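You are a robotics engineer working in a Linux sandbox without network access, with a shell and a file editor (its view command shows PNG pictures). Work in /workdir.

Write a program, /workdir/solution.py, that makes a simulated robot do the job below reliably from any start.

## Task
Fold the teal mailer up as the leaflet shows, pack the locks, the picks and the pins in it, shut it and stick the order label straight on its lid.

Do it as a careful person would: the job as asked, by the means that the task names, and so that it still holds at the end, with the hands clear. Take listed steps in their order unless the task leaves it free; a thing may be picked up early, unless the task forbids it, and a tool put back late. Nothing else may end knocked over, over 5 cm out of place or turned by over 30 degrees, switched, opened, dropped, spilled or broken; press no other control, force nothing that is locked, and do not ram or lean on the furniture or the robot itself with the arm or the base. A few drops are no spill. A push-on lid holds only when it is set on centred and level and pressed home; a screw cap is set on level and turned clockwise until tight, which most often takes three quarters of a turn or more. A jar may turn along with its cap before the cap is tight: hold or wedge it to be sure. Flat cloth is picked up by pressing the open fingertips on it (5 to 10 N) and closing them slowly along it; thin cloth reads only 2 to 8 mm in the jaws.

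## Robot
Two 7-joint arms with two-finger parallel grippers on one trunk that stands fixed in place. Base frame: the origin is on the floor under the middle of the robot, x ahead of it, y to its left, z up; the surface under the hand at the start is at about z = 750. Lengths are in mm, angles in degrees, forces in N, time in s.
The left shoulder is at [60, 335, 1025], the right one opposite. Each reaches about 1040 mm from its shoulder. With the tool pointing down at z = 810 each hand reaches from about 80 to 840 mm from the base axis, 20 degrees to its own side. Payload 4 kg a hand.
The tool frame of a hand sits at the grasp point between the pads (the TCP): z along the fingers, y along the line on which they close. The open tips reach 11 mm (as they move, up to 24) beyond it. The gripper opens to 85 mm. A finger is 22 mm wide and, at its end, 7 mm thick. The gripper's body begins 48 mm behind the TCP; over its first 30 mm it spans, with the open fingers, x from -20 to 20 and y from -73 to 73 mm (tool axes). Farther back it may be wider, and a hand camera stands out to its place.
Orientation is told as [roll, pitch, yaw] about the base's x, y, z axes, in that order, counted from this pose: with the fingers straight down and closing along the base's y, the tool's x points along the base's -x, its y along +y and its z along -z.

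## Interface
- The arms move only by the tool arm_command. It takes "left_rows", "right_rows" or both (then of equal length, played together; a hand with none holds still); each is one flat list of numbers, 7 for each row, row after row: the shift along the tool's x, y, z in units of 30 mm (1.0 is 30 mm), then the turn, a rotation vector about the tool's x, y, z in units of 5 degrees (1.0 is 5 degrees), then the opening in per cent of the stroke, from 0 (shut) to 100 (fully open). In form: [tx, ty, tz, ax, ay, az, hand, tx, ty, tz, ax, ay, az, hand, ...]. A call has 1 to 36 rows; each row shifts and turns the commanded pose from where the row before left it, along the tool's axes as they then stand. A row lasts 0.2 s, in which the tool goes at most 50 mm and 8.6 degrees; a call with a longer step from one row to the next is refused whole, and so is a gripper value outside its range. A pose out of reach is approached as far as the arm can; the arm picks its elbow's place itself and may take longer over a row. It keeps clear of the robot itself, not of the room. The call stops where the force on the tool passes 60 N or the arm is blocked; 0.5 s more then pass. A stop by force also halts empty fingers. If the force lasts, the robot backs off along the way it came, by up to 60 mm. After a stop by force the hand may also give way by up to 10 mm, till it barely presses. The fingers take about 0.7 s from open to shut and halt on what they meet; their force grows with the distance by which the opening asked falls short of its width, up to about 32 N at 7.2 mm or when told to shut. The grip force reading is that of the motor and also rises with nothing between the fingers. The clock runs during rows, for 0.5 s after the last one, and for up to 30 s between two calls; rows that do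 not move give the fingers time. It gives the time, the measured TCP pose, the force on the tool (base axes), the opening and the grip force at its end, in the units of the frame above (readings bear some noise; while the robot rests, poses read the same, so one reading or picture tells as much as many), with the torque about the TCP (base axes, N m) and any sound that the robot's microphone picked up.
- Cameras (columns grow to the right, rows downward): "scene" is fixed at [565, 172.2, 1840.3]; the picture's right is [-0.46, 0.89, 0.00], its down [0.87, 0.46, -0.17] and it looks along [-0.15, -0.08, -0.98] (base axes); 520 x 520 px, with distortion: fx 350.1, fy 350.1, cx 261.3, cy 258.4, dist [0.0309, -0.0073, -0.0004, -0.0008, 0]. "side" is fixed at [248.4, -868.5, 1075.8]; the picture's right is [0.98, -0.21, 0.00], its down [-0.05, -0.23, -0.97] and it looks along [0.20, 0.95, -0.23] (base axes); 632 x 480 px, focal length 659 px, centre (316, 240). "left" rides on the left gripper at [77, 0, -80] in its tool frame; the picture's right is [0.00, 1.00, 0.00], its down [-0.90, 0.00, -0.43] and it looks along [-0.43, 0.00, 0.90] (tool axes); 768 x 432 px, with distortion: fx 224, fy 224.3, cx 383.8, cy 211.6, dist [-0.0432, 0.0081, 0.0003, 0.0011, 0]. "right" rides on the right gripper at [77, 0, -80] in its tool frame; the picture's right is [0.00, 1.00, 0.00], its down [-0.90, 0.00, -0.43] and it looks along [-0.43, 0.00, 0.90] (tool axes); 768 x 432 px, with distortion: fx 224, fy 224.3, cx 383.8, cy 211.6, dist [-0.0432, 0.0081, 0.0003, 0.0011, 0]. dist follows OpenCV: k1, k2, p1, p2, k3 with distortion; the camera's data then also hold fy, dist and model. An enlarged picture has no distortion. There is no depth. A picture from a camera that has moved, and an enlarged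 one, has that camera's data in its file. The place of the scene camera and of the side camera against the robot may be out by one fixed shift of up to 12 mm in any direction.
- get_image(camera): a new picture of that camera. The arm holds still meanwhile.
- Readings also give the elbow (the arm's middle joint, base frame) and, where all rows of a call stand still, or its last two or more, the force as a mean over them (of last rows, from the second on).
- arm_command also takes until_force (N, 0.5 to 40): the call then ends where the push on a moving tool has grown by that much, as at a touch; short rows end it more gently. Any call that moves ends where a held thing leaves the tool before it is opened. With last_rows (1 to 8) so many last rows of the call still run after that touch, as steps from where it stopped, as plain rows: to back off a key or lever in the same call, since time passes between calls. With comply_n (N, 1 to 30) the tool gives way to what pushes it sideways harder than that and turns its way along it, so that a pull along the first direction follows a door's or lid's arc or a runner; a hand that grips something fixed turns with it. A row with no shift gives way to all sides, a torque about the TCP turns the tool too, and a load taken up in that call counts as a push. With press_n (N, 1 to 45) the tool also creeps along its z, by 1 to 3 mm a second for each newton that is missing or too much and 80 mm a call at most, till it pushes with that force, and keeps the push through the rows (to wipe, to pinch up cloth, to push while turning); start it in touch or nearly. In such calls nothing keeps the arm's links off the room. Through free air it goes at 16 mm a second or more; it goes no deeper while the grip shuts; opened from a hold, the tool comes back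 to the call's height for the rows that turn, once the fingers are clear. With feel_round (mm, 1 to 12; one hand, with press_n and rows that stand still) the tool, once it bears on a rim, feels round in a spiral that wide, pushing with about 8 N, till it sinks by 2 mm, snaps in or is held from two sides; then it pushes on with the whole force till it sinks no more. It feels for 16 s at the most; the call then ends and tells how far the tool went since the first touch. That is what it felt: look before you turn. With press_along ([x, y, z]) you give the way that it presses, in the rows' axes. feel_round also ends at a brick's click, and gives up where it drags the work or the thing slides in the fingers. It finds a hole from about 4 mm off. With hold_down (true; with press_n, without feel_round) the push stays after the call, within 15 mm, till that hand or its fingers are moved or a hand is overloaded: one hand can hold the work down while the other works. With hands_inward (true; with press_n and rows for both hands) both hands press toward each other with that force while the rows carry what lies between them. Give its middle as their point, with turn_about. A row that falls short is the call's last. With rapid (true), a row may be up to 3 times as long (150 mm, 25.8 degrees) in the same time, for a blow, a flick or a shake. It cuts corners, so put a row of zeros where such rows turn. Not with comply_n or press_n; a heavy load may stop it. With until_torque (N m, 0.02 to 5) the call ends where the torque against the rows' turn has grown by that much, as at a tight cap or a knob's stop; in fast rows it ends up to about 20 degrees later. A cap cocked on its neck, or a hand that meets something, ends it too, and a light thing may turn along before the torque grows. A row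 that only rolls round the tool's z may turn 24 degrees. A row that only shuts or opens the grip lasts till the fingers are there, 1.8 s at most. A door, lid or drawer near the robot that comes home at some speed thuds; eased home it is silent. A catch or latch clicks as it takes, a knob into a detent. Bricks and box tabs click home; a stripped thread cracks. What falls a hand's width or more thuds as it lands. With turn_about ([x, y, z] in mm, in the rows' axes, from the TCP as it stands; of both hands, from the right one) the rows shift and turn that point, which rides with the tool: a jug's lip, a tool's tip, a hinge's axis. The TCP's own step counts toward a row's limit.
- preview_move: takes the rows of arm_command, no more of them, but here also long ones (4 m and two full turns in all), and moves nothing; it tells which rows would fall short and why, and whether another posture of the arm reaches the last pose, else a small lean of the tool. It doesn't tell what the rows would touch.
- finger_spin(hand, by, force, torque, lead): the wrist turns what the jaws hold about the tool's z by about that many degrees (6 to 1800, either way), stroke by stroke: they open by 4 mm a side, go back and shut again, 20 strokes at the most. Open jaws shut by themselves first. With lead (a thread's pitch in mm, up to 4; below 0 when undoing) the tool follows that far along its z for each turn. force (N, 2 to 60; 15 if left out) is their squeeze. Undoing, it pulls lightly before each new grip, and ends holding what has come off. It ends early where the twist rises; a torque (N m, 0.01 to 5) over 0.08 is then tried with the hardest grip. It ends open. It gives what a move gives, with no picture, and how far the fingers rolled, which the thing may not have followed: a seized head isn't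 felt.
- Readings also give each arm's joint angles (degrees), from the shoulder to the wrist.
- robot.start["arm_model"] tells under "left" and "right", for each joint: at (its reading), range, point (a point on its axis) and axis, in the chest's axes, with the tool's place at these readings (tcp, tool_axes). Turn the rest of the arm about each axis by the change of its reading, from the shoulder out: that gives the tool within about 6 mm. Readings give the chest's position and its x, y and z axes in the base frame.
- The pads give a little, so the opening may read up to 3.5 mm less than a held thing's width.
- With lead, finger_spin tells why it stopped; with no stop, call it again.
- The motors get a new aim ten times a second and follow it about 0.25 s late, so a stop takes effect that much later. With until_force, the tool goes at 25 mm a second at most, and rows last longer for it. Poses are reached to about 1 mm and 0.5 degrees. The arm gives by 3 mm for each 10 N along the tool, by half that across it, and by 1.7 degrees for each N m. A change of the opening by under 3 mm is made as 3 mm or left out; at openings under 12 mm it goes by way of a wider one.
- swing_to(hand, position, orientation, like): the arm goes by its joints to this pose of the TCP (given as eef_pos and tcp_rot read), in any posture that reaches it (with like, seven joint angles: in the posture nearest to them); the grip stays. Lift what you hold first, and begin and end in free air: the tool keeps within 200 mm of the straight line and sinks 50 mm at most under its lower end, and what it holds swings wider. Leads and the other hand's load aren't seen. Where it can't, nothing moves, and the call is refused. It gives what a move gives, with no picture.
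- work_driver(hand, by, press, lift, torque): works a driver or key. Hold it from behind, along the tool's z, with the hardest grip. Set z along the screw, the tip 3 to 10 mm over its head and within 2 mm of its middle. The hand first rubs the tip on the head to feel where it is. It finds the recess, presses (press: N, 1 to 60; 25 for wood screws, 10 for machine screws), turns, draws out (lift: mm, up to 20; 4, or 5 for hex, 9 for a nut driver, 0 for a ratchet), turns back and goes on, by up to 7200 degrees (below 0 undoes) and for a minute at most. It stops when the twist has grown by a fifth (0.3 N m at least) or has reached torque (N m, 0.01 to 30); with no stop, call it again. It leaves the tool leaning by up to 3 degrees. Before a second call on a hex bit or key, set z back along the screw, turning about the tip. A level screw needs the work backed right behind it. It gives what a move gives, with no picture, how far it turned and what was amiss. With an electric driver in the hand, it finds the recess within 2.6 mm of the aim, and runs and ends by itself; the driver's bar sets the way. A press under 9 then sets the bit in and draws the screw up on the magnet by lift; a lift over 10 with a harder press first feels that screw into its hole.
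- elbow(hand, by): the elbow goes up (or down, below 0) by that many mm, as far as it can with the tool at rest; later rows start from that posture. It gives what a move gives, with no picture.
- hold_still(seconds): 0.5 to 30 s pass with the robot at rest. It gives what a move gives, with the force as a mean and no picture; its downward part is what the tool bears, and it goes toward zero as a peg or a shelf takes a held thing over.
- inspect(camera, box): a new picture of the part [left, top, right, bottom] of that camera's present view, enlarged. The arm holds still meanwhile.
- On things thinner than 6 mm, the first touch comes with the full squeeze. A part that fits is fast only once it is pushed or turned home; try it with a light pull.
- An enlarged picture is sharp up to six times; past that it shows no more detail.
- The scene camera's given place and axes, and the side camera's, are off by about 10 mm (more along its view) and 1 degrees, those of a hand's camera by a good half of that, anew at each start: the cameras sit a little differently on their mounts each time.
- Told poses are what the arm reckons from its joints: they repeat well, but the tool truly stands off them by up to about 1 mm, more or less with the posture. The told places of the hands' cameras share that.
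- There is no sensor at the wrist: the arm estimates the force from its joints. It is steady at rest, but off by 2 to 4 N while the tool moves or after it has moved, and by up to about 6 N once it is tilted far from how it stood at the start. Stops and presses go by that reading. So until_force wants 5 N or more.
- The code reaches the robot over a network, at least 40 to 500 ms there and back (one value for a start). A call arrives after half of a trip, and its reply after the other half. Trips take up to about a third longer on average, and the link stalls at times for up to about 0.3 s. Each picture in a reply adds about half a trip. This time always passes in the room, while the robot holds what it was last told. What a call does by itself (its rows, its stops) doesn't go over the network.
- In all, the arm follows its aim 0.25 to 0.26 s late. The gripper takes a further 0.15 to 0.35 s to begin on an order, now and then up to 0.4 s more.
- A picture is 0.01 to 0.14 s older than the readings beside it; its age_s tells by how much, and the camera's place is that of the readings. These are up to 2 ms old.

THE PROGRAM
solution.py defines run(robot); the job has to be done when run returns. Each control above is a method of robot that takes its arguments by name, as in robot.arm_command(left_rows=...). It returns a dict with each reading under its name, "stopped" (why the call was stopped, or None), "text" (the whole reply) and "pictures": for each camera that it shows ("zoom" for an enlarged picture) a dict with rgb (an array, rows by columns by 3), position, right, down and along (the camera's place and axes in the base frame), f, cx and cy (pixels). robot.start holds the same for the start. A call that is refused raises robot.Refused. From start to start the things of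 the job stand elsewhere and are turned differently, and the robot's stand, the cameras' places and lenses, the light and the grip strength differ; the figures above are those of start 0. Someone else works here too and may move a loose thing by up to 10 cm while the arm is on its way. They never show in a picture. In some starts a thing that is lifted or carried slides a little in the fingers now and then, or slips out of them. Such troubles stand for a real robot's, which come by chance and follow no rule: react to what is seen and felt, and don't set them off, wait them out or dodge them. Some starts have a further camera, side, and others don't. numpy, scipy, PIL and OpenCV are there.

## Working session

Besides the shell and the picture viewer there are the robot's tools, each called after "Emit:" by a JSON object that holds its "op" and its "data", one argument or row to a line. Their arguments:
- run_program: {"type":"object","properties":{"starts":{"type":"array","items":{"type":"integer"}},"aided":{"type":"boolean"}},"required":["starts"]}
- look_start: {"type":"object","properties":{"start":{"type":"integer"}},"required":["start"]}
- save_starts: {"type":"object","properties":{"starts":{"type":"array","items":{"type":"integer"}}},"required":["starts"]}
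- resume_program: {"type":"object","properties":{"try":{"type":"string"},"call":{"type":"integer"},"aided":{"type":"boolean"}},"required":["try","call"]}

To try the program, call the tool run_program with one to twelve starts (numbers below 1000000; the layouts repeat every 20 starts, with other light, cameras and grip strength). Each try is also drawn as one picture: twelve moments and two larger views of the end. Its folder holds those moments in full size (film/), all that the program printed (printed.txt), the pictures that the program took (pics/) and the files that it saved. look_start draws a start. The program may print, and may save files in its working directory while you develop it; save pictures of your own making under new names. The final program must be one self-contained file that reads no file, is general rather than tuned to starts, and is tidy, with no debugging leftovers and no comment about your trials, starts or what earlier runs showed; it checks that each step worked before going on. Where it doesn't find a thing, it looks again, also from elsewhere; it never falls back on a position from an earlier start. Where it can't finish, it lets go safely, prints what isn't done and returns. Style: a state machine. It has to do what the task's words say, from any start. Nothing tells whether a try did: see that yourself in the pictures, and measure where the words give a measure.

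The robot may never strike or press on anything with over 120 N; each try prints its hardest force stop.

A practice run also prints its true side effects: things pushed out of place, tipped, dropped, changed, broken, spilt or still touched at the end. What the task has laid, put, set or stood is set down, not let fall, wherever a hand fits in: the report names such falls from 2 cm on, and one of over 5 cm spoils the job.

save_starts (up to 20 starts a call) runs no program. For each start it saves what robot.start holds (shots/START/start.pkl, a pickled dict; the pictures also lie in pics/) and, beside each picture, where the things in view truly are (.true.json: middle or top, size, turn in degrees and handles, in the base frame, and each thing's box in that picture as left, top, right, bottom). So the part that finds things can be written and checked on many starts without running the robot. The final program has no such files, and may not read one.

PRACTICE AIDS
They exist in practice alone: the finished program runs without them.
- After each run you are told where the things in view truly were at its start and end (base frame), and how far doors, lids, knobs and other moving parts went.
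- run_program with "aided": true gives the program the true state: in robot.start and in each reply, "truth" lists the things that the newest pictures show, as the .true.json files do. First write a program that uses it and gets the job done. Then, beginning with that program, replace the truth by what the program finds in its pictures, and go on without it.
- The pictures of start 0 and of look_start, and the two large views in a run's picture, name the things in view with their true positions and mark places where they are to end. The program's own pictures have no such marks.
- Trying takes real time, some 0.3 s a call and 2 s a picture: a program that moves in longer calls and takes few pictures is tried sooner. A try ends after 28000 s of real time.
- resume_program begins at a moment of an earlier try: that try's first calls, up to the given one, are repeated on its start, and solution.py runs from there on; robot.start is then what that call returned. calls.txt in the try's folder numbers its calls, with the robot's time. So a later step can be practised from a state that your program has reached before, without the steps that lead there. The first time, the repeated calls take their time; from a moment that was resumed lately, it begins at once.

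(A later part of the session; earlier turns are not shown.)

```bash
cd /workdir; ls; ls dev | head -80; wc -l src/*; cat dev/mk2.py
```

```text
bak
dev
pics
runs
shots
solution.py
src
start0
e1.py
e2.py
e3.py
e4.py
e5.py
e6.py
e7.py
ed.py
fitk.py
hook.py
jl.py
layouts.pkl
lg.sh
lib0.py
log.sh
m1.py
mk.py
mk2.py
mock.py
off.py
offfit.py
part.sh
sheet.py
show.py
st.py
st_old.py
vis.py
x_apart.py
x_drop.py
x_flip.py
x_iron.py
x_lid.py
x_refit.py
x_steps.py
  107 src/a_base.py
  242 src/b_arms.py
  352 src/c_sight.py
  178 src/d_job.py
  305 src/e_fold.py
  140 src/f_pack.py
  117 src/g_shut.py
   72 src/h_label.py
   79 src/z_run.py
 1592 total
"""mk2.py final | mk2.py [strict] [stop=state] [from=run_dir:call[:stop[:at]] ...] [extra=file]"""
import sys,glob
src=''.join(open(f).read() for f in sorted(glob.glob('/workdir/src/[a-z]_*.py')))
if 'final' not in sys.argv:
    o=dict(a.split('=',1) for a in sys.argv[1:] if '=' in a); snaps=[]
    for a in sys.argv[1:]:
        if a.startswith('from='):
            r,n,*rest=a[5:].split(':'); rest+=[None,None]
            snaps.append((open(f'/workdir/runs/{r}/snap{int(n):03d}.pkl','rb').read(),rest[0] or o.get('stop'),rest[1] or o.get('at')))
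    src+=f"\n_STOP={o.get('stop')!r}\n_STRICT={'strict' in sys.argv}\n_SNAPS={snaps!r}\n"+open('/workdir/dev/hook.py').read()
    if 'extra' in o: src+='\n'+open(o['extra']).read()
open('/workdir/solution.py','w').write(src)
compile(src,'solution.py','exec')
```

```bash
cd /workdir; python3 dev/mk2.py final; cat src/a_base.py src/b_arms.py
```

```text
"""Fold the teal mailer, pack it, shut it and label it with a two-armed robot.

The job is a state machine (class Job). Things are found by fitting their outlines to
the hand cameras' pictures (class Sight); the arms are driven by fingertip goals (class Arms).

Most goals are given in the mailer's own frame: the origin lies on the bench under the
middle of its floor, u runs to the right, v toward the lid and w up. Lengths are in mm,
angles in degrees, forces in N. `side` is +1 for the right and -1 for the left.
"""
import math
import re
from collections import Counter, namedtuple
from functools import partial
from itertools import product

import cv2
import numpy as np
from scipy.optimize import least_squares
from scipy.spatial.transform import Rotation

U, V, W = np.eye(3)
BENCH_Z = 750.0
LEFT, RIGHT = -1, 1
HAND = {LEFT: "left", RIGHT: "right"}


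class Setback(Exception):
    """A step did not go as it should; `redo` names an earlier state to go back to."""

    def __init__(self, what, redo=None):
        super().__init__(what)
        self.redo = redo


# ---------------------------------------------------------------- geometry

def sin(degrees):
    return math.sin(math.radians(degrees))


def cos(degrees):
    return math.cos(math.radians(degrees))


def bearing(vector):
    return math.degrees(math.atan2(vector[1], vector[0]))


def wrap(degrees, period=360.0):
    return (degrees + period / 2) % period - period / 2


def vec(*parts):
    return np.array(parts, float)


def unit(vector):
    return np.asarray(vector, float) / np.linalg.norm(vector)


def spin(rotvec):
    return cv2.Rodrigues(np.array(rotvec, float))[0]


def turn(axis, degrees):
    return spin(unit(axis) * math.radians(degrees))


def rotvec(matrix):
    return Rotation.from_matrix(matrix).as_rotvec()


def ramp(at, *keys):
    """Piecewise linear function through the (argument, value) keys."""
    return float(np.interp(at, *zip(*keys)))


def leaning(to_u, to_v, camera):
    """Tool axes of a hand that leans by so many degrees toward +u and +v, its camera toward `camera`."""
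    lean = math.hypot(to_u, to_v)
    z = -W * cos(lean) - (unit([to_u, to_v, 0]) * sin(lean) if lean else 0)
    x = unit(camera - z * (z @ camera))
    return np.column_stack([x, np.cross(z, x), z])


class Frame:
    """An upright frame on the bench; yaw is the bearing of its u axis."""

    def __init__(self, x, y, z, yaw):
        self.origin, self.yaw, self.axes = vec(x, y, z), yaw, turn(W, yaw)

    def to_base(self, points):
        return self.origin + np.asarray(points, float) @ self.axes.T

    def to_local(self, points):
        return (np.asarray(points, float) - self.origin) @ self.axes

    def moved(self, shift, by=0.0):
        return Frame(*self.to_base(shift), self.yaw + by)

    def aim_to_base(self, aim):
        return Aim(self.to_base(aim.tip), self.axes @ aim.axes, aim.gap, self.axes @ aim.push)

    def aim_to_local(self, aim):
        return Aim(self.to_local(aim.tip), self.axes.T @ aim.axes, aim.gap, self.axes.T @ aim.push)


# ---------------------------------------------------------------- arms

# A goal for the middle of the fingertips: place, tool axes, gap of the jaws, force to exert.
Aim = namedtuple("Aim", "tip axes gap push", defaults=(0.0, np.zeros(3)))
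# A commanded pose of the TCP in the base frame.
Pose = namedtuple("Pose", "tcp axes gap")

BASE = Frame(0, 0, 0, 0)
STROKE = 85.0
FINGERS_DOWN = np.diag([-1.0, 1.0, -1.0])
SHOULDER = {LEFT: vec(60, 335, 1025), RIGHT: vec(60, -335, 1025)}
UPPER_ARM, FOREARM, WRIST_TO_TCP = 421.0, 314.0, 310.0
WRIST_SPAN = (255.0, 725.0)
MAX_ROWS, MAX_SHIFT, MAX_TURN = 36, 45.0, 8.0


def finger_reach(gap):
    """How far the fingertips stand beyond the TCP; they advance on an arc as they shut."""
    return math.sqrt(57.5 ** 2 - (gap / 2 - 5.5) ** 2) - 33.0


def half_breadth(axes, direction):
    """How far the shut fingertips reach from their middle in that direction."""
    return 11 * abs(direction @ axes[:, 0]) + 7 * abs(direction @ axes[:, 1])


def clearance(aim, points):
    """How far the points stay from the hand, with its camera, at that aim and on its straight way there."""
    x, y, z = ((points - aim.tip) @ aim.axes).T
    wide = aim.gap / 2 + np.interp(-z, (20, 38, 62), (7, 16, 31))
    thick = np.interp(-z, (38, 55, 95, 100), (11, 20, 20, 40))
    return np.max([z, abs(y) - wide, -x - thick, x - np.interp(-z, (38, 55, 70, 75), (11, 20, 20, 100))], 0).min()


def aims_with(axes, gap=0.0):
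    """A function that makes an aim from u, v, w and, if given, the three parts of a force."""
    return lambda u, v, w, *force: Aim(vec(u, v, w), axes, gap, vec(*force or (0, 0, 0)))


def regapped(aim, gap):
    """The aim that leaves the hand where it is and only changes the gap."""
    return aim._replace(tip=aim.tip + aim.axes[:, 2] * (finger_reach(gap) - finger_reach(aim.gap)), gap=gap)


def shifted(aim, shift):
    return aim._replace(tip=aim.tip + shift)


def drawn_back(aim, by):
    return shifted(aim, -by * aim.axes[:, 2])


def pushing(aim, force):
    return aim._replace(push=np.asarray(force, float))


def raised(pose, z):
    """The pose, lifted if need be until the fingertips are at z."""
    return pose._replace(tcp=pose.tcp + W * max(0, z - pose.tcp[2] - pose.axes[2, 2] * finger_reach(pose.gap)))


def highest_elbow(shoulder, wrist):
    span, out = np.clip(np.linalg.norm(wrist - shoulder), 150, 730), unit(wrist - shoulder)
    foot = (UPPER_ARM ** 2 - FOREARM ** 2 + span ** 2) / (2 * span)
    return shoulder + out * foot + unit(W - out * out[2]) * math.sqrt(max(UPPER_ARM ** 2 - foot ** 2, 1))


class Arms:
    """Turns fingertip goals into rows for arm_command and keeps track of the commanded poses."""

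    def __init__(self, robot):
        self.robot, self.reply = robot, robot.start
        self.loads = {}  # for a hand that carries something, the aim at which it took it
        self.poses = {side: self.measured(side) for side in HAND}

    def reading(self, side, name):
        return self.reply[f"{HAND[side]}_{name}"]

    def measured(self, side):
        axes = Rotation.from_euler("xyz", self.reading(side, "tcp_rot"), degrees=True).as_matrix() @ FINGERS_DOWN
        return Pose(vec(*self.reading(side, "eef_pos")), axes, min(max(self.reading(side, "opening"), 0.0), STROKE))

    def now(self, side):
        """The aim at which the hand really stands, whatever it pushes on."""
        pose = self.measured(side)
        return Aim(pose.tcp + pose.axes[:, 2] * finger_reach(pose.gap), pose.axes, pose.gap)

    def lag(self, side):
        """How far the hand stands from its commanded pose."""
        return np.linalg.norm(self.measured(side).tcp - self.poses[side].tcp)

    @staticmethod
    def pose(side, aim):
        """The pose to command: the aim, plus what the arm will give under the aim's push."""
        along = aim.axes[:, 2]
        tcp = aim.tip - along * finger_reach(aim.gap)
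        shoulder, wrist = SHOULDER[side], tcp - WRIST_TO_TCP * along
        elbow = highest_elbow(shoulder, wrist)
        across = unit(np.cross(elbow - shoulder, wrist - elbow))
        joints = ((shoulder, W, 1030), (shoulder, across, 1030), (shoulder, unit(elbow - shoulder), 1030),
                  (elbow, across, 1030), (wrist, unit(wrist - elbow), 700),
                  (wrist, unit(np.cross(wrist - elbow, along) + 1e-6 * across), 700))
        give, twist = 0.15 * (aim.push + along * (along @ aim.push)), np.zeros(3)
        for place, axis, stiffness in joints:
            bend = axis * (axis @ np.cross(aim.tip - place, aim.push)) / (1000 * stiffness)
            give, twist = give + np.cross(bend, tcp - place), twist + bend
        return Pose(tcp + give, spin(twist) @ aim.axes, aim.gap)

    @staticmethod
    def within_reach(side, pose):
        """Leans the hand about its fingertips where the wrist would come too near the shoulder, or too far from it."""
        reach, axes = finger_reach(pose.gap), pose.axes
        tip = pose.tcp + reach * axes[:, 2]
        for _ in range(12):
            span = np.linalg.norm(tip - (WRIST_TO_TCP + reach) * axes[:, 2] - SHOULDER[side])
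            excess = span - np.clip(span, *WRIST_SPAN)
            if abs(excess) < 0.5:
                break
            axes = turn(V, -np.clip(excess / 6, -2, 2)) @ axes
        return Pose(tip - reach * axes[:, 2], axes, pose.gap)

    @staticmethod
    def lean_and_bearing(side, pose):
        """Splits the axes into a lean and the camera's bearing, counted so that the wrist does not wind up."""
        along = pose.axes[:, 2]
        axis = np.cross(-W, along)
        angle = math.atan2(np.linalg.norm(axis), -along[2])
        lean = unit(axis) * angle if angle > 1e-6 else np.zeros(3)
        outward = bearing(pose.tcp - SHOULDER[side])
        return lean, outward + wrap(bearing(spin(-lean) @ pose.axes[:, 0]) - outward)

    def flight(self, side, end, z):
        """Poses that raise the fingertips to z, cross over to the end and only then sink to it."""
        first, last = raised(self.poses[side], z), raised(end, z)
        (lean0, bearing0), (lean1, bearing1) = self.lean_and_bearing(side, first), self.lean_and_bearing(side, last)
        angle = math.degrees(np.linalg.norm(lean1 - lean0)) + abs(bearing1 - bearing0)
        count = max(3, math.ceil(np.linalg.norm(last.tcp - first.tcp) / MAX_SHIFT), math.ceil(angle / MAX_TURN))
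        crossing = [Pose(first.tcp + (last.tcp - first.tcp) * t, spin(lean0 + (lean1 - lean0) * t)
                         @ turn(W, bearing0 + (bearing1 - bearing0) * t + 180) @ FINGERS_DOWN, end.gap)
                    for t in np.arange(1, count + 1) / count]
        return [first, *crossing, end]

    @staticmethod
    def row_count(start, end, step):
        angle = math.degrees(np.linalg.norm(rotvec(start.axes.T @ end.axes)))
        return max(1, math.ceil(max(np.linalg.norm(end.tcp - start.tcp) / step, angle / min(step, MAX_TURN)) - 1e-6))

    @staticmethod
    def line(start, end, count):
        by = rotvec(start.axes.T @ end.axes)
        return [Pose(start.tcp + (end.tcp - start.tcp) * t, start.axes @ spin(by * t), end.gap)
                for t in np.arange(1, count + 1) / count]

    @staticmethod
    def rows(start, path):
        rows = []
        for pose in path:
            rows += [*(start.axes.T @ (pose.tcp - start.tcp) / 30), *(np.degrees(rotvec(start.axes.T @ pose.axes)) / 5),
                     min(max(100 * pose.gap / STROKE, 0), 100)]
            start = pose
        return [round(float(number), 7) for number in rows]

    def play(self, routes, step=MAX_SHIFT):
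        """Takes each hand along straight lines through its poses, in step with the other."""
        paths, now = {side: [] for side in routes}, self.poses
        for index in range(max(map(len, routes.values()))):
            goals = {side: self.within_reach(side, route[min(index, len(route) - 1)]) for side, route in routes.items()}
            count = max(self.row_count(now[side], goal, step) for side, goal in goals.items())
            for side, goal in goals.items():
                paths[side] += self.line(now[side], goal, count)
            now = goals
        for first in range(0, max(map(len, paths.values())), MAX_ROWS):
            self.command({side: path[first:first + MAX_ROWS] for side, path in paths.items()})

    def command(self, paths):
        """One call of arm_command; raises Setback if it is cut short, unless only a flap slid out of the jaws."""
        self.reply = self.robot.arm_command(**{HAND[side] + "_rows": self.rows(self.poses[side], path)
                                               for side, path in paths.items()})
        trouble = self.reply["stopped"] or ("out of reach" in self.reply["text"] and "a pose is out of reach")
        if not trouble:
            self.poses.update({side: path[-1] for side, path in paths.items()})
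            return
        paths = {side: paths.get(side, [pose]) for side, pose in self.poses.items()}
        self.poses = {side: self.measured(side)._replace(gap=pose.gap) for side, pose in self.poses.items()}
        slid_out = re.search(r"row (\d+).*left the tool", trouble)
        if self.loads or not slid_out:
            raise Setback(trouble)
        self.play({side: path[min(int(slid_out[1]), len(path) - 1):] for side, path in paths.items()})

    def move(self, frame, routes, step=MAX_SHIFT):
        """Takes each hand through its aims, by at most `step` mm or degrees in a row."""
        self.play({side: [self.pose(side, frame.aim_to_base(aim)) for aim in route]
                   for side, route in routes.items()}, step)

    def fly(self, frame, aims, height):
        """Takes each hand through free air, with its fingertips at least so high over the bench, to its aim."""
        ends = {side: self.pose(side, frame.aim_to_base(aim)) for side, aim in aims.items()}
        for side in aims:
            self.unflip(side)
        self.raise_elbows(aims)
        self.play({side: self.flight(side, end, BENCH_Z + height) for side, end in ends.items()})
        self.raise_elbows(aims)
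        for side, end in ends.items():
            if self.lag(side) > 3:
                self.poses[side] = self.measured(side)
                self.play({side: [end]})

    def raise_elbows(self, sides):
        """Left to themselves the elbows drift sideways, toward the other arm or the room's wall."""
        for side in sides:
            pose = self.poses[side]
            highest = highest_elbow(SHOULDER[side], pose.tcp - WRIST_TO_TCP * pose.axes[:, 2])
            sag = highest[2] - self.reading(side, "elbow")[2]
            if sag > 20:
                self.reply = self.robot.elbow(hand=HAND[side], by=float(sag))

    def unflip(self, side):
        """A shoulder or wrist that is bent backward and turned half round would meet its limits: swings it round."""
        for bend in (1, 5):
            if self.reading(side, "joint angles")[bend] < 0:
                self.play({side: [raised(self.poses[side], BENCH_Z + 230)]})
            joints = vec(*self.reading(side, "joint angles"))
            if joints[bend] < 0 and abs(joints[bend - 1]) > 80:
                joints[bend - 1:bend + 2] = wrap(joints[bend - 1] + 180), -joints[bend], wrap(joints[bend + 1] + 180)
                self.reply = self.robot.swing_to(hand=HAND[side], position=list(self.reading(side, "eef_pos")),
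                                                 orientation=list(self.reading(side, "tcp_rot")), like=joints.tolist())
                self.poses[side] = self.measured(side)._replace(gap=self.poses[side].gap)

    def unwind(self, height):
        """Lifts both hands and rolls the last joints to the middle of their range."""
        routes = {}
        for side, start in self.poses.items():
            model = self.robot.start["arm_model"][HAND[side]]
            roll = -np.sign(np.dot(model["axis"][6], model["tool_axes"][2])) * self.reading(side, "joint angles")[6]
            top = start.tcp + W * max(0, BENCH_Z + height - start.tcp[2])
            routes[side] = [Pose(top, start.axes @ turn(W, roll * share), STROKE) for share in (0, 0.5, 1)]
        self.play(routes)

    def wait(self, seconds):
        self.reply = self.robot.hold_still(seconds=seconds)
```

```bash
cd /workdir; cat src/d_job.py src/e_fold.py
```

```text
# ---------------------------------------------------------------- the job

AHEAD = -90.0  # yaw of a frame whose v axis points away from the robot
BLANK_MIDDLE = vec(0, 74, 0)
WALL_V, WALL_U, WALL_HEIGHT = 51.5, 85.3, 55.5
LABEL_TO_BLANK = vec(-322, 62, 0)  # from the label on its feeder to where the blank's middle has room all round
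FEEDER_HEIGHT, BOARD_HEIGHT = 75.0, 9.0
GOODS = {"locks": ("blue", (58, 36, 16), -47), "picks": ("red", (56, 38, 16), 39), "pins": ("yellow", (60, 32, 16), -5)}
EASY_X = 440.0  # how far ahead of the robot both arms reach all round the mailer

# A hand's hold on a part of the mailer: its aim and its way out in a frame, and the angles that flaps then spring to.
Hold = namedtuple("Hold", "part frame aim way_out springs")


def under(edge):
    """Where the fingertips go to carry a raised edge on their side."""
    return vec(edge[0], edge[1], max(edge[2] - 14, 4))


def resting(axes):
    """The height of the fingertips' middle when they rest on flat card."""
    return CARD + half_breadth(axes, W)


class Worker:
    """What all steps share: the arms, the eyes and what is known of the mailer."""

    def __init__(self, robot):
        self.robot, self.arms, self.sight = robot, Arms(robot), Sight(robot)
        self.box = Thing("mailer", "teal", mailer_panels(), CARD)
        self.label = Thing("label", "bright", {"face": Panel(mirrored([(45, -33), (45, 33)]))}, spacing=4)
        self.goods = {name: Carton(name, *facts) for name, facts in GOODS.items()}
        self.holds, self.loads = {}, self.arms.loads
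        self.locked, self.laid = set(), set()  # flaps that can no longer move; goods that were set down in the box
        self.attempt, self.place = 0, None

    def move(self, routes, step=MAX_SHIFT):
        self.arms.move(self.box.frame, routes, step)

    def fly(self, aims, height=110):
        self.arms.fly(self.box.frame, aims, height)

    def tip(self, side):
        return self.box.frame.to_local(self.arms.now(side).tip)

    def angle(self, flap):
        return self.box.state[flap]

    def keep(self, side, part, aim, way_out, **springs):
        self.holds[side] = Hold(part, self.box.frame, aim, way_out, springs)

    def holding(self, side, part):
        return side in self.holds and self.holds[side].part == part

    def held(self, side):
        hold = self.holds[side]
        return self.box.frame.aim_to_local(hold.frame.aim_to_base(hold.aim))

    def let_go(self, side):
        if side in self.holds:
            hold = self.holds.pop(side)
            self.box.state.update(hold.springs)
            self.arms.move(hold.frame, {side: hold.way_out}, 20)

    def check_grip(self, side, what, low=1.0, high=7.0):
        if not low < self.arms.reading(side, "opening") < high:
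            raise Setback(f"the fingers do not hold the {what}")

    def sound(self, side, aim):
        """Lowers the fingertips to a little under the bench's level and returns the height that they get to."""
        self.move({side: [shifted(aim, -6 * W)]}, 4)
        return self.tip(side)[2]

    def look(self, ahead=-40, lean=35):
        """Pictures from the free hands, which go up beside the mailer for that."""
        stances = {side: Aim(vec(165 * side, ahead, 150), leaning(lean * side, 0, -side * U), STROKE)
                   for side in HAND if side not in self.holds and side not in self.loads}
        self.arms.fly(Frame(*self.box.frame.origin, AHEAD), stances, 150)
        return [self.sight.view(HAND[side]) for side in stances]

    def observe(self, expected=None, **stance):
        """Finds the mailer anew, and the angles of the flaps that should now stand about as expected."""
        box, expected = self.box, expected or {}
        box.state.update(expected)
        bent = {flap: 4 for flap in list(box.panels)[1:] if abs(box.state[flap]) > 3 and flap not in self.locked}
        doubts = {"x": 5, "y": 5, "yaw": 3, **bent, **dict.fromkeys(expected, 8)}
        before, views = dict(box.state), self.look(**stance)
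        for radius, swing in ((0, 0), (30, 20), (130, 48)):
            box.state.update(before)
            if radius:
                self.sight.search(box, views, radius, np.arange(-swing, swing + 1, 4), 3 + radius / 40)
            for flap, angle in [*expected.items()] * 2:
                self.sight.scan(box, views, flap, np.arange(min(angle - 30, 0), max(angle + 50, 100), 5), angle)
            if self.sight.fit(box, views, doubts, (8, 4, 2)) > (0.3 if self.holds else 0.45):
                return
        box.state.update(before)
        raise Setback("the mailer is not in sight")

    def check(self, flap, low, high=180):
        if not low <= self.angle(flap) <= high:
            raise Setback(f"the {flap} flap stands at {self.angle(flap):.0f} degrees")


class Finder(Worker):
    """Finding the blank and the label, and putting the blank where it can be worked on."""

    def find_blank(self):
        """Fits the flat blank to views from several sides, which also shows how the cameras sit on the hands."""
        pictures = self.robot.start if self.attempt == 0 else self.robot.get_image(camera="scene")
        views = [self.sight.view(camera, pictures) for camera in self.sight.mounts if camera in pictures["pictures"]]
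        middle = Frame(*self.sight.densest(views, "teal", BENCH_Z), AHEAD)
        self.arms.unwind(320)
        views = []
        for u, v, w, lean, camera in ((150, 0, 240 + 30 * self.attempt, 0, V), (130, -30, 140, 0, U),
                                      (150, -30, 120, 35, -U)):
            stances = {side: Aim(vec(u * side, v, w), leaning(lean * side, 0, camera * (side, 1, 1)), STROKE)
                       for side in HAND}
            self.arms.fly(middle, stances, w)
            views += [self.sight.view(hand) for hand in HAND.values()]
        self.box.frame = Frame(*self.sight.densest(views[:2], "teal", BENCH_Z), AHEAD).moved(-45 * V)
        turns = np.arange(-48, 49, 4) if self.attempt == 0 else np.arange(-180, 180, 4)
        self.sight.search(self.box, views[:2], 70, turns, 7, 45 * V)
        if self.sight.fit(self.box, views, {"x": 20, "y": 20, "yaw": 10}, (12, 6, 3, 2), HAND.values()) < 0.55:
            raise Setback("the blank is not in sight")

    def find_label(self):
        """Looks for the label on its feeder, to the right of the blank."""
        middle = Frame(*self.box.frame.to_base(BLANK_MIDDLE), AHEAD)
        self.label.frame = middle.moved(FEEDER_HEIGHT * W - LABEL_TO_BLANK + 30 * U)
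        self.locate_label(90 + 50 * self.attempt)
        feeder = Frame(*self.label.frame.origin[:2], BENCH_Z, self.label.frame.yaw)
        self.place = feeder.moved(LABEL_TO_BLANK - BLANK_MIDDLE)

    def locate_label(self, radius):
        frame, views = self.label.frame, []
        for u, lean in ((-20, 10), (110, 45)):
            self.arms.fly(frame, {RIGHT: Aim(vec(u + 50, 10, 30 + radius / 2), leaning(lean, 0, -U), STROKE)}, 150)
            views.append(self.sight.view("right"))
        self.sight.search(self.label, views, radius, np.arange(-9, 10, 3), 3)
        # Half of the label's outline is white on white, so little of it can be asked for.
        if self.sight.fit(self.label, views, {"x": 5, "y": 5, "z": 0.5, "yaw": 4}) < 0.33:
            self.label.frame = frame
            raise Setback("the label is not in sight")

    def drag_to(self, goal):
        """Drags the blank to the goal with two fingers pressed on it."""
        upright = leaning(0, 0, V)
        finger = aims_with(upright)
        for _ in range(5):
            self.observe()
            start = self.box.frame
            shift = start.to_local(goal.to_base(BLANK_MIDDLE)) - BLANK_MIDDLE
            twist = wrap(goal.yaw - start.yaw)
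            if np.linalg.norm(shift) < 6 and abs(twist) < 2:
                return
            self.fly({side: finger(110 * side, 30, 20) for side in HAND}, 60)
            pressed = {side: finger(110 * side, 30, resting(upright), 0, 0, -10) for side in HAND}
            self.move({side: [pressed[side]] for side in HAND}, 6)
            frames = [start.moved(BLANK_MIDDLE + shift * t, twist * t).moved(-BLANK_MIDDLE)
                      for t in np.linspace(0, 1, 7)]
            self.arms.move(BASE, {side: [frame.aim_to_base(pressed[side]) for frame in frames] for side in HAND}, 8)
            self.box.frame = frames[-1]
            self.move({side: [finger(110 * side, 30, 30)] for side in HAND}, 15)
        raise Setback("the blank does not follow the fingers")

    def square_up(self):
        """Brings the blank to its working place, where a fingertip before it has either bench or free air under it."""
        nearer = np.clip(self.place.origin[0] - EASY_X, 0, 55)
        self.drag_to(self.place.moved(-nearer * V))
        if nearer < 40:
            finger = aims_with(leaning(0, 1, -V))
            self.fly({RIGHT: finger(22, -124, 20)})
            beyond_edge = self.sound(RIGHT, finger(22, -124, 0)) < -3.8
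            self.move({RIGHT: [finger(22, -124, 20)]})
            if beyond_edge:
                self.drag_to(self.box.frame.moved(-20 * V))


class Folder(Finder):
    """Folding the blank up into an open box."""

    def lift_edge(self, side, axes, touch, inward, force, holder):
        """Jams the fingertips against a flap's cut edge and rises with it, while the other hand holds the blank.

        touch(angle) is the fingertips' place when the flap stands at that angle. Let go,
        the flap stays up a little; the fingers end on the bench, ready to get under it."""
        force *= 1 + 0.15 * self.attempt
        braced = {-side: [pushing(holder, holder.push - force * inward)]}
        offset = W * self.sound(side, Aim(touch(0) - 6 * inward, axes))
        for _ in range(4):
            self.move({side: [Aim(touch(0) + offset, axes, 0, force * inward - 3 * W)], **braced}, 4)
            miss = (self.tip(side) - touch(0) - offset) @ inward
            offset += miss * inward
            if abs(miss) < 0.6 or offset @ inward > 7:
                break
        if offset @ inward < 7:  # otherwise the flap is up already
            self.move({side: [Aim(touch(angle) + offset, axes, 0,
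                                  force * inward + W * ramp(angle, (0, -3), (3, force / 4), (20, 0), (45, -3)))
                              for angle in range(0, 46, 3)], **braced}, 4)
        outside = touch(0) - 10 * inward
        self.move({side: [Aim(outside + W * max(self.tip(side)[2], 3), axes), Aim(outside + 3 * W, axes)],
                   -side: [holder]}, 12)

    def fold_front(self):
        """Raises the front wall and bends it well over, so that it springs back to upright."""
        flat, upright = leaning(-40, 0, -U), leaning(0, 1, -V)
        holder, finger, low = aims_with(flat), aims_with(upright), resting(flat)

        def touch(angle):
            return vec(22, -WALL_V - 11 - 55 * cos(angle) - HALF * sin(angle), 53 * sin(angle))

        def behind(angle):
            if angle <= 90:
                return finger(*under(touch(angle)))
            force = ramp(angle, (134, 4), (144, 14))
            return finger(22, -WALL_V - 11 - HALF * sin(angle) - 42 * cos(angle),
                          HALF - HALF * cos(angle) + 42 * sin(angle), 0, force * sin(angle), force * cos(angle))

        self.fly({LEFT: holder(30, -5, 25), RIGHT: finger(22, -124, 20)})
        self.move({LEFT: [holder(30, -5, low, 0, 0, -38)]}, 8)
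        self.lift_edge(RIGHT, upright, touch, V, 21, holder(30, -5, low, 0, 0, -38))
        self.move({LEFT: [holder(30, -5, 20), holder(0, 32, 20)]}, 20)
        self.move({LEFT: [holder(0, 32, low), holder(0, 32, low, 0, -3, -30)]}, 10)
        self.move({RIGHT: [behind(angle) for angle in (*range(15, 136, 8), 138, 141, 144, 147, 150, 152)]}, 10)
        self.arms.wait(5 + 3 * self.attempt)
        self.move({RIGHT: [behind(angle) for angle in range(142, 64, -15)] + [finger(22, -110, 90)]}, 20)
        self.move({LEFT: [holder(0, 32, 20), holder(-100, 32, 150)]})
        self.observe({"front": 88, "left front ear": -28, "right front ear": -28})
        self.check("front", 78, 110)

    def hold_floor(self):
        """Presses the floor to the bench with the right hand."""
        if RIGHT not in self.holds:
            axes = leaning(10, 0, U)
            aim = Aim(vec(-15, -1, resting(axes)), axes)
            self.fly({RIGHT: shifted(aim, 15 * W)})
            self.keep(RIGHT, "floor", pushing(aim, -30 * W), [shifted(aim, 20 * W), shifted(aim, vec(60, -10, 130))])
            self.move({RIGHT: [self.held(RIGHT)]}, 8)

    def crease_lid(self):
        """Lifts the lid by its left wing and pushes it upright, which leaves it standing open enough to be gripped."""
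        outward = unit([-0.33, 0.944, 0])
        upright = leaning(*-outward[:2], outward)

        def touch(angle):
            return vec(-97, 107 + 87.3 * cos(angle) + HALF * sin(angle), 85 * sin(angle)) + 11 * outward

        def behind(angle):
            return Aim(under(touch(angle)), leaning(-ramp(angle, (25, 0), (70, 20)), 0, outward))

        self.hold_floor()
        self.fly({LEFT: Aim(touch(0) + 7 * outward + 15 * W, upright)})
        self.lift_edge(LEFT, upright, touch, -outward, 13, self.held(RIGHT))
        self.move({LEFT: [behind(angle) for angle in range(0, 105, 8)]}, 12)
        self.move({LEFT: [behind(80), behind(60), shifted(behind(50), vec(-20, 20, 80))]}, 25)
        self.observe({"lid": 45})
        self.check("lid", 25, 80)

    @staticmethod
    def on_lid(wall, lean, up=58.0, gap=0.0, push=(0, 0, 0)):
        """The left hand's grip on the lid's edge, for a back wall at that angle and a lid leaning back by `lean`."""
        tilt = turn(U, -lean)
        hinge = vec(0, WALL_V + WALL_HEIGHT * cos(wall), HALF + WALL_HEIGHT * sin(wall))
        return Aim(hinge + tilt @ (-68, 0, up), tilt @ leaning(-45, 0, U), gap, vec(*push))

    def grip_lid(self, wall):
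        """Gathers the lid upright in the closing jaws, presses it on its hinge and returns how far up it they are."""
        seen = self.on_lid(self.angle("back"), 90 - self.angle("back") - self.angle("lid")).tip + (-10, -3, 3)
        last = self.on_lid(wall, 0)

        def closing(share, gap):
            return self.on_lid(wall, wall / 2 * (1 - share), gap=gap)._replace(tip=seen + share * (last.tip - seen))

        self.fly({LEFT: drawn_back(shifted(closing(0, STROKE), -35 * U), 60)})
        self.move({LEFT: [closing(0, STROKE)]})
        self.move({LEFT: [closing(0.5, 55), closing(0.9, 23), closing(1, 14), last, last, last]}, 18)
        self.move({LEFT: [pushing(last, -20 * W)]}, 4)
        self.check_grip(LEFT, "lid")
        return 58 + self.tip(LEFT)[2] - last.tip[2]

    def keep_lid(self, lean, up):
        """Holds the back wall upright by the lid, which leans back out of the other hand's way."""
        slack = partial(self.on_lid, 72, 52, up)
        way_out = [self.on_lid(88, lean, up), slack(), slack(34), slack(60), shifted(slack(60), -80 * U)]
        self.keep(LEFT, "lid", self.on_lid(88, lean, up, push=(0, -1, -16)), way_out, back=70, lid=-30)
        self.box.state.update(back=88, lid=2 - lean)
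        self.move({LEFT: [self.held(LEFT)]}, 12)

    def hold_lid(self):
        """Holds the lid in the left hand. If the box has slid, the hand follows: a leaning wall lifts its ears."""
        if not self.holding(LEFT, "lid"):
            self.hold_front(RIGHT)
            self.keep_lid(40, self.grip_lid(88))
            self.let_go(RIGHT)
            self.observe()
        hold = self.holds[LEFT]
        slip = (hold.aim.tip - self.held(LEFT).tip) @ V
        if abs(slip) > 2:
            self.holds[LEFT] = hold._replace(frame=hold.frame.moved(slip * V))
            self.move({LEFT: [self.held(LEFT)]}, 3)
            self.observe({"back": 88})

    def fold_back(self):
        """Grips the lid and uses it as a handle to raise the back wall and bend it well over."""
        def raising(wall):
            lean = ramp(wall, (first, 0), (first + 30, 0), (max(90, first + 40), 25), (135, 28))
            return self.on_lid(wall, lean, up, push=(0, ramp(wall, (0, 0), (70, -3), (90, -4), (135, 2)),
                                                     ramp(wall, (45, 1), (70, -8), (90, -18), (135, -15))))

        self.hold_floor()
        first = 0 if self.angle("back") < 25 else 88
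        up = self.grip_lid(first)
        self.move({LEFT: [raising(wall) for wall in range(first + 2, 93, 9)]}, 10)
        self.let_go(RIGHT)
        self.move({LEFT: [raising(wall) for wall in (100, 110, 117, 123, 129, 133)]}, 10)
        self.arms.wait(3 + 2 * self.attempt)
        self.move({LEFT: [self.on_lid(wall, lean, up, push=(0, 0, -16)) for wall, lean in ((120, 34), (105, 42))]}, 10)
        self.keep_lid(52, up)
        self.observe({"back": 88})
        self.check("back", 78, 118)

    def pinch(self, side, part, aim, way_in, down):
        """Comes down over a wall with open jaws, shuts them on it and keeps it pressed to the bench."""
        spread = aim._replace(gap=38)
        self.fly({side: shifted(spread, way_in)})
        self.move({side: [spread]}, 25)
        self.keep(side, part, pushing(aim, -down * W), [aim, regapped(aim, 38), shifted(spread, way_in)])
        self.move({side: [aim._replace(gap=21), aim, aim, aim, self.held(side)]}, 7)
        self.check_grip(side, part, high=13)

    def hold_front(self, side):
        """Holds the front wall in that hand, leaning out so that its ears clear the floor, and frees the other."""
        if not self.holding(side, "front wall"):
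            if self.holding(LEFT, "lid"):
                self.let_go(LEFT)
                self.observe({"back": 70, "lid": -30})
            self.pinch(side, "front wall", Aim(vec(45 * side, -WALL_V - 2, 20), leaning(6 * side, -6, side * U)),
                       vec(12 * side, -4, 90), 4)
            self.box.state["front"] = 85
        self.let_go(-side)

    def fold_ear(self, side, wall):
        """Sweeps one ear of the front or back wall inward, far past square, while the other hand holds the box."""
        if (side, wall) == (RIGHT, "back"):
            self.hold_lid()
        else:
            self.hold_front(-side)
        end, lean, first, camera = (1, 40, 0, V / 5 - side * U) if wall == "back" else (-1, 20, -25, side * U)
        ear, axes = f"{HAND[side]} {wall} ear", leaning(lean * side, 0, camera)
        up = vec(0, end * cos(self.angle(wall)), sin(self.angle(wall)))
        inward, outward = end * np.cross(U, up), side * U
        root = vec(85 * side, WALL_V * end, HALF) + up * (5 + 11 * sin(lean))

        def behind(angle):
            away = outward * sin(angle) - inward * cos(angle)
            tip = root + 33 * (outward * cos(angle) + inward * sin(angle)) + away * (HALF + half_breadth(axes, away))
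            return Aim(vec(*tip[:2], max(tip[2], 6 + 11 * sin(lean))), axes)

        start = shifted(behind(first), vec(4 * side, 16 * end, 0))
        clear = shifted(start, vec(4 * side, 14 * min(end, 0), 0))
        self.fly({side: drawn_back(clear, 110)})
        self.move({side: [clear, start]})
        self.move({side: [behind(angle) for angle in np.linspace(first, 158, 14)]}, 14)
        if self.arms.lag(side) > 12:
            raise Setback(f"the {ear} is jammed")
        self.arms.wait(3 + 2 * self.attempt)
        self.move({side: [behind(angle) for angle in (137, 116, 95, 75)] + [drawn_back(behind(75), 60)]}, 20)
        self.observe({ear: 86}, ahead=-40 * end)
        self.check(ear, 55)

    def raise_side(self, side):
        """Lifts a side flap's end, then grips it and pulls the outer wall upright; it springs back part way."""
        outer, top, inner = (f"{HAND[side]} {part}" for part in ("outer", "top", "inner"))
        if side == LEFT:
            self.hold_front(RIGHT)
        else:
            self.hold_lid()
        upright = leaning(-side, 0, -side * U)
        finger = aims_with(upright)

        def touch(angle):
            return vec(side * (158 + 57 * cos(angle) + HALF * sin(angle)), -25, 55 * sin(angle))

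        def grip(u, w, gap=0):
            return Aim(vec(side * u, -12, w), leaning(0, 0, V), gap)

        def raising(wall, gap=0):
            return grip(88 + WALL_HEIGHT * cos(wall) + ramp(wall, (0, 4.6), (90, 0)),
                        26.5 + WALL_HEIGHT * sin(wall), gap)

        if self.angle(outer) < 25:
            self.fly({side: finger(221 * side, -25, 15)})
            self.lift_edge(side, upright, touch, -side * U, 8, pushing(self.held(-side), -14 * W))
            self.move({side: [finger(*under(touch(angle))) for angle in range(0, 97, 12)]}, 14)
            self.move({side: [finger(205 * side, -25, 42), finger(205 * side, -25, 80)]})
            self.fly({side: grip(175, 80, 64)}, 80)
            self.move({side: [grip(175, 26, 64)]})
            self.move({side: [grip(160, 26, 38), grip(149, 26, 13), *[grip(148, 26)] * 3]}, 8)
            self.check_grip(side, "side flap")
            self.move({side: [raising(wall) for wall in range(10, 91, 10)]}, 11)
            self.move({side: [raising(70), raising(60, 42), raising(55, 60), grip(125, 115, 60)]}, 25)
            self.observe({outer: 42, top: 15, inner: 10})
        self.check(outer, 25, 80)

    @staticmethod
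    def slanting(side, lean):
        """Axes that lean out to the side, and a little away from the robot so that the wrist stays bent."""
        return leaning(side * lean, max(lean, 0) / 3, V)

    def iron_side(self, side):
        """Bends a side flap over close to the wall's top and presses on that, so that both creases there give."""
        def finger(u, w, lean, inward=0, down=0):
            return Aim(vec(side * u, -12, w), self.slanting(side, lean), 0, vec(-side * inward, 0, -down))

        self.fly({side: finger(190, 55, 25)}, 125)
        if self.angle(HAND[side] + " inner") < 45:
            raising, bending = ((150, 48), (115, 62), (97, 68)), ((90, 69, 22, 3, 3), (86, 66, 22, 4, 7))
        else:  # the flap is bent over already, and has to be caught lower down
            raising, bending = ((150, 32), (115, 46), (97, 56)), ((93, 58, 25), (89, 60, 22, 4, 5))
        self.move({side: [finger(u, w, 25) for u, w in raising]}, 14)
        pressing = ((86, 62, 20, 5, 15), (85.5, 60, 14, 4, 23), (85, 59, 2, 2, 29), (84.5, 58, -8, 0, 30))
        self.move({side: [finger(*key) for key in bending + pressing]}, 3)
        self.arms.wait(2)
        self.move({side: [finger(82, 62, -8), finger(95, 75, 0), finger(150, 120, 15)]}, 15)

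    def lock_side(self, side):
        """Squeezes the doubled wall, strokes its tab down into the floor's slot and presses it home from above."""
        def astride(w, gap, force=0):
            return Aim(vec(side * WALL_U, -12, w), leaning(0, 0, V), gap, -force * W)

        self.move({side: [astride(15, 15), regapped(astride(15, 15), 7.5)]})
        self.move({side: [astride(9, 7.5, 20)]}, 3)
        low = astride(self.tip(side)[2], 7.5)
        self.move({side: [low, regapped(low, 38)]})
        self.move({side: [astride(80, 38), regapped(astride(80, 38), 0), astride(66, 0)]})
        self.move({side: [astride(58, 0, 30)]}, 4)
        self.move({side: [astride(90, 0)]})

    def roll_side(self, side):
        """Rolls a side flap over the ears and locks it. The jaws stay near the fold, so that both its creases bend."""
        outer, top, inner = (f"{HAND[side]} {part}" for part in ("outer", "top", "inner"))
        if side == RIGHT:
            self.hold_lid()
        else:
            self.pinch(RIGHT, "right wall", Aim(vec(WALL_U, -12, 28), leaning(0, 0, V)), 60 * W, 8)
            self.observe()

        def jaws(lean, gap, u, w):
            """Open jaws whose outer pad ends at u, w."""
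            return Aim(vec(side * (u - gap / 2 * cos(lean)), -12, w + gap / 2 * sin(lean)),
                       self.slanting(side, lean), gap)

        self.iron_side(side)
        self.fly({side: jaws(30, 45, 215, 100)}, 120)
        self.move({side: [jaws(30, 45, 205, 50)]})
        self.move({side: [jaws(*key) for key in (
            (30, 45, 150, 48), (30, 45, 120, 47), (30, 45, 92, 46), (20, 42, 91, 40), (10, 40, 91, 34),
            (0, 38, 91, 28), (0, 32, 91, 14), (0, 23, 92, 14), (0, 15, 91, 15))]}, 9)
        self.lock_side(side)
        self.let_go(-side)
        self.box.state.update({"back": 89, "front": 89, top: 90, inner: 90})
        self.observe({outer: 90, "lid": -30})
        if self.angle(outer) < 80:
            self.box.state.update({top: 45, inner: 55})
            raise Setback(f"the {HAND[side]} wall did not lock")
        walls = ("front", "back", outer, top, inner, f"{HAND[side]} front ear", f"{HAND[side]} back ear")
        self.box.state.update(dict.fromkeys(walls, 90))
        self.locked.update(walls)

    def make_room(self):
        """Slides the box away from the leaflet's stand, and from the robot if it is too near for the lid."""
        self.observe()
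        wanted = self.place.moved(vec(-50, np.clip(EASY_X - 30 - self.place.origin[0], -55, 55), 0))
        shift = self.box.frame.to_local(wanted.origin)
        if np.linalg.norm(shift) > 15:
            grip = Aim(vec(WALL_U, -12, 28), leaning(0, 0, V))
            self.pinch(RIGHT, "right wall", grip, 60 * W, 0)
            self.move({RIGHT: [grip, shifted(grip, shift)]}, 10)
            self.box.frame = self.box.frame.moved(shift)
            del self.holds[RIGHT]
            self.move({RIGHT: [regapped(grip, 38), shifted(regapped(grip, 38), 60 * W)]})
```

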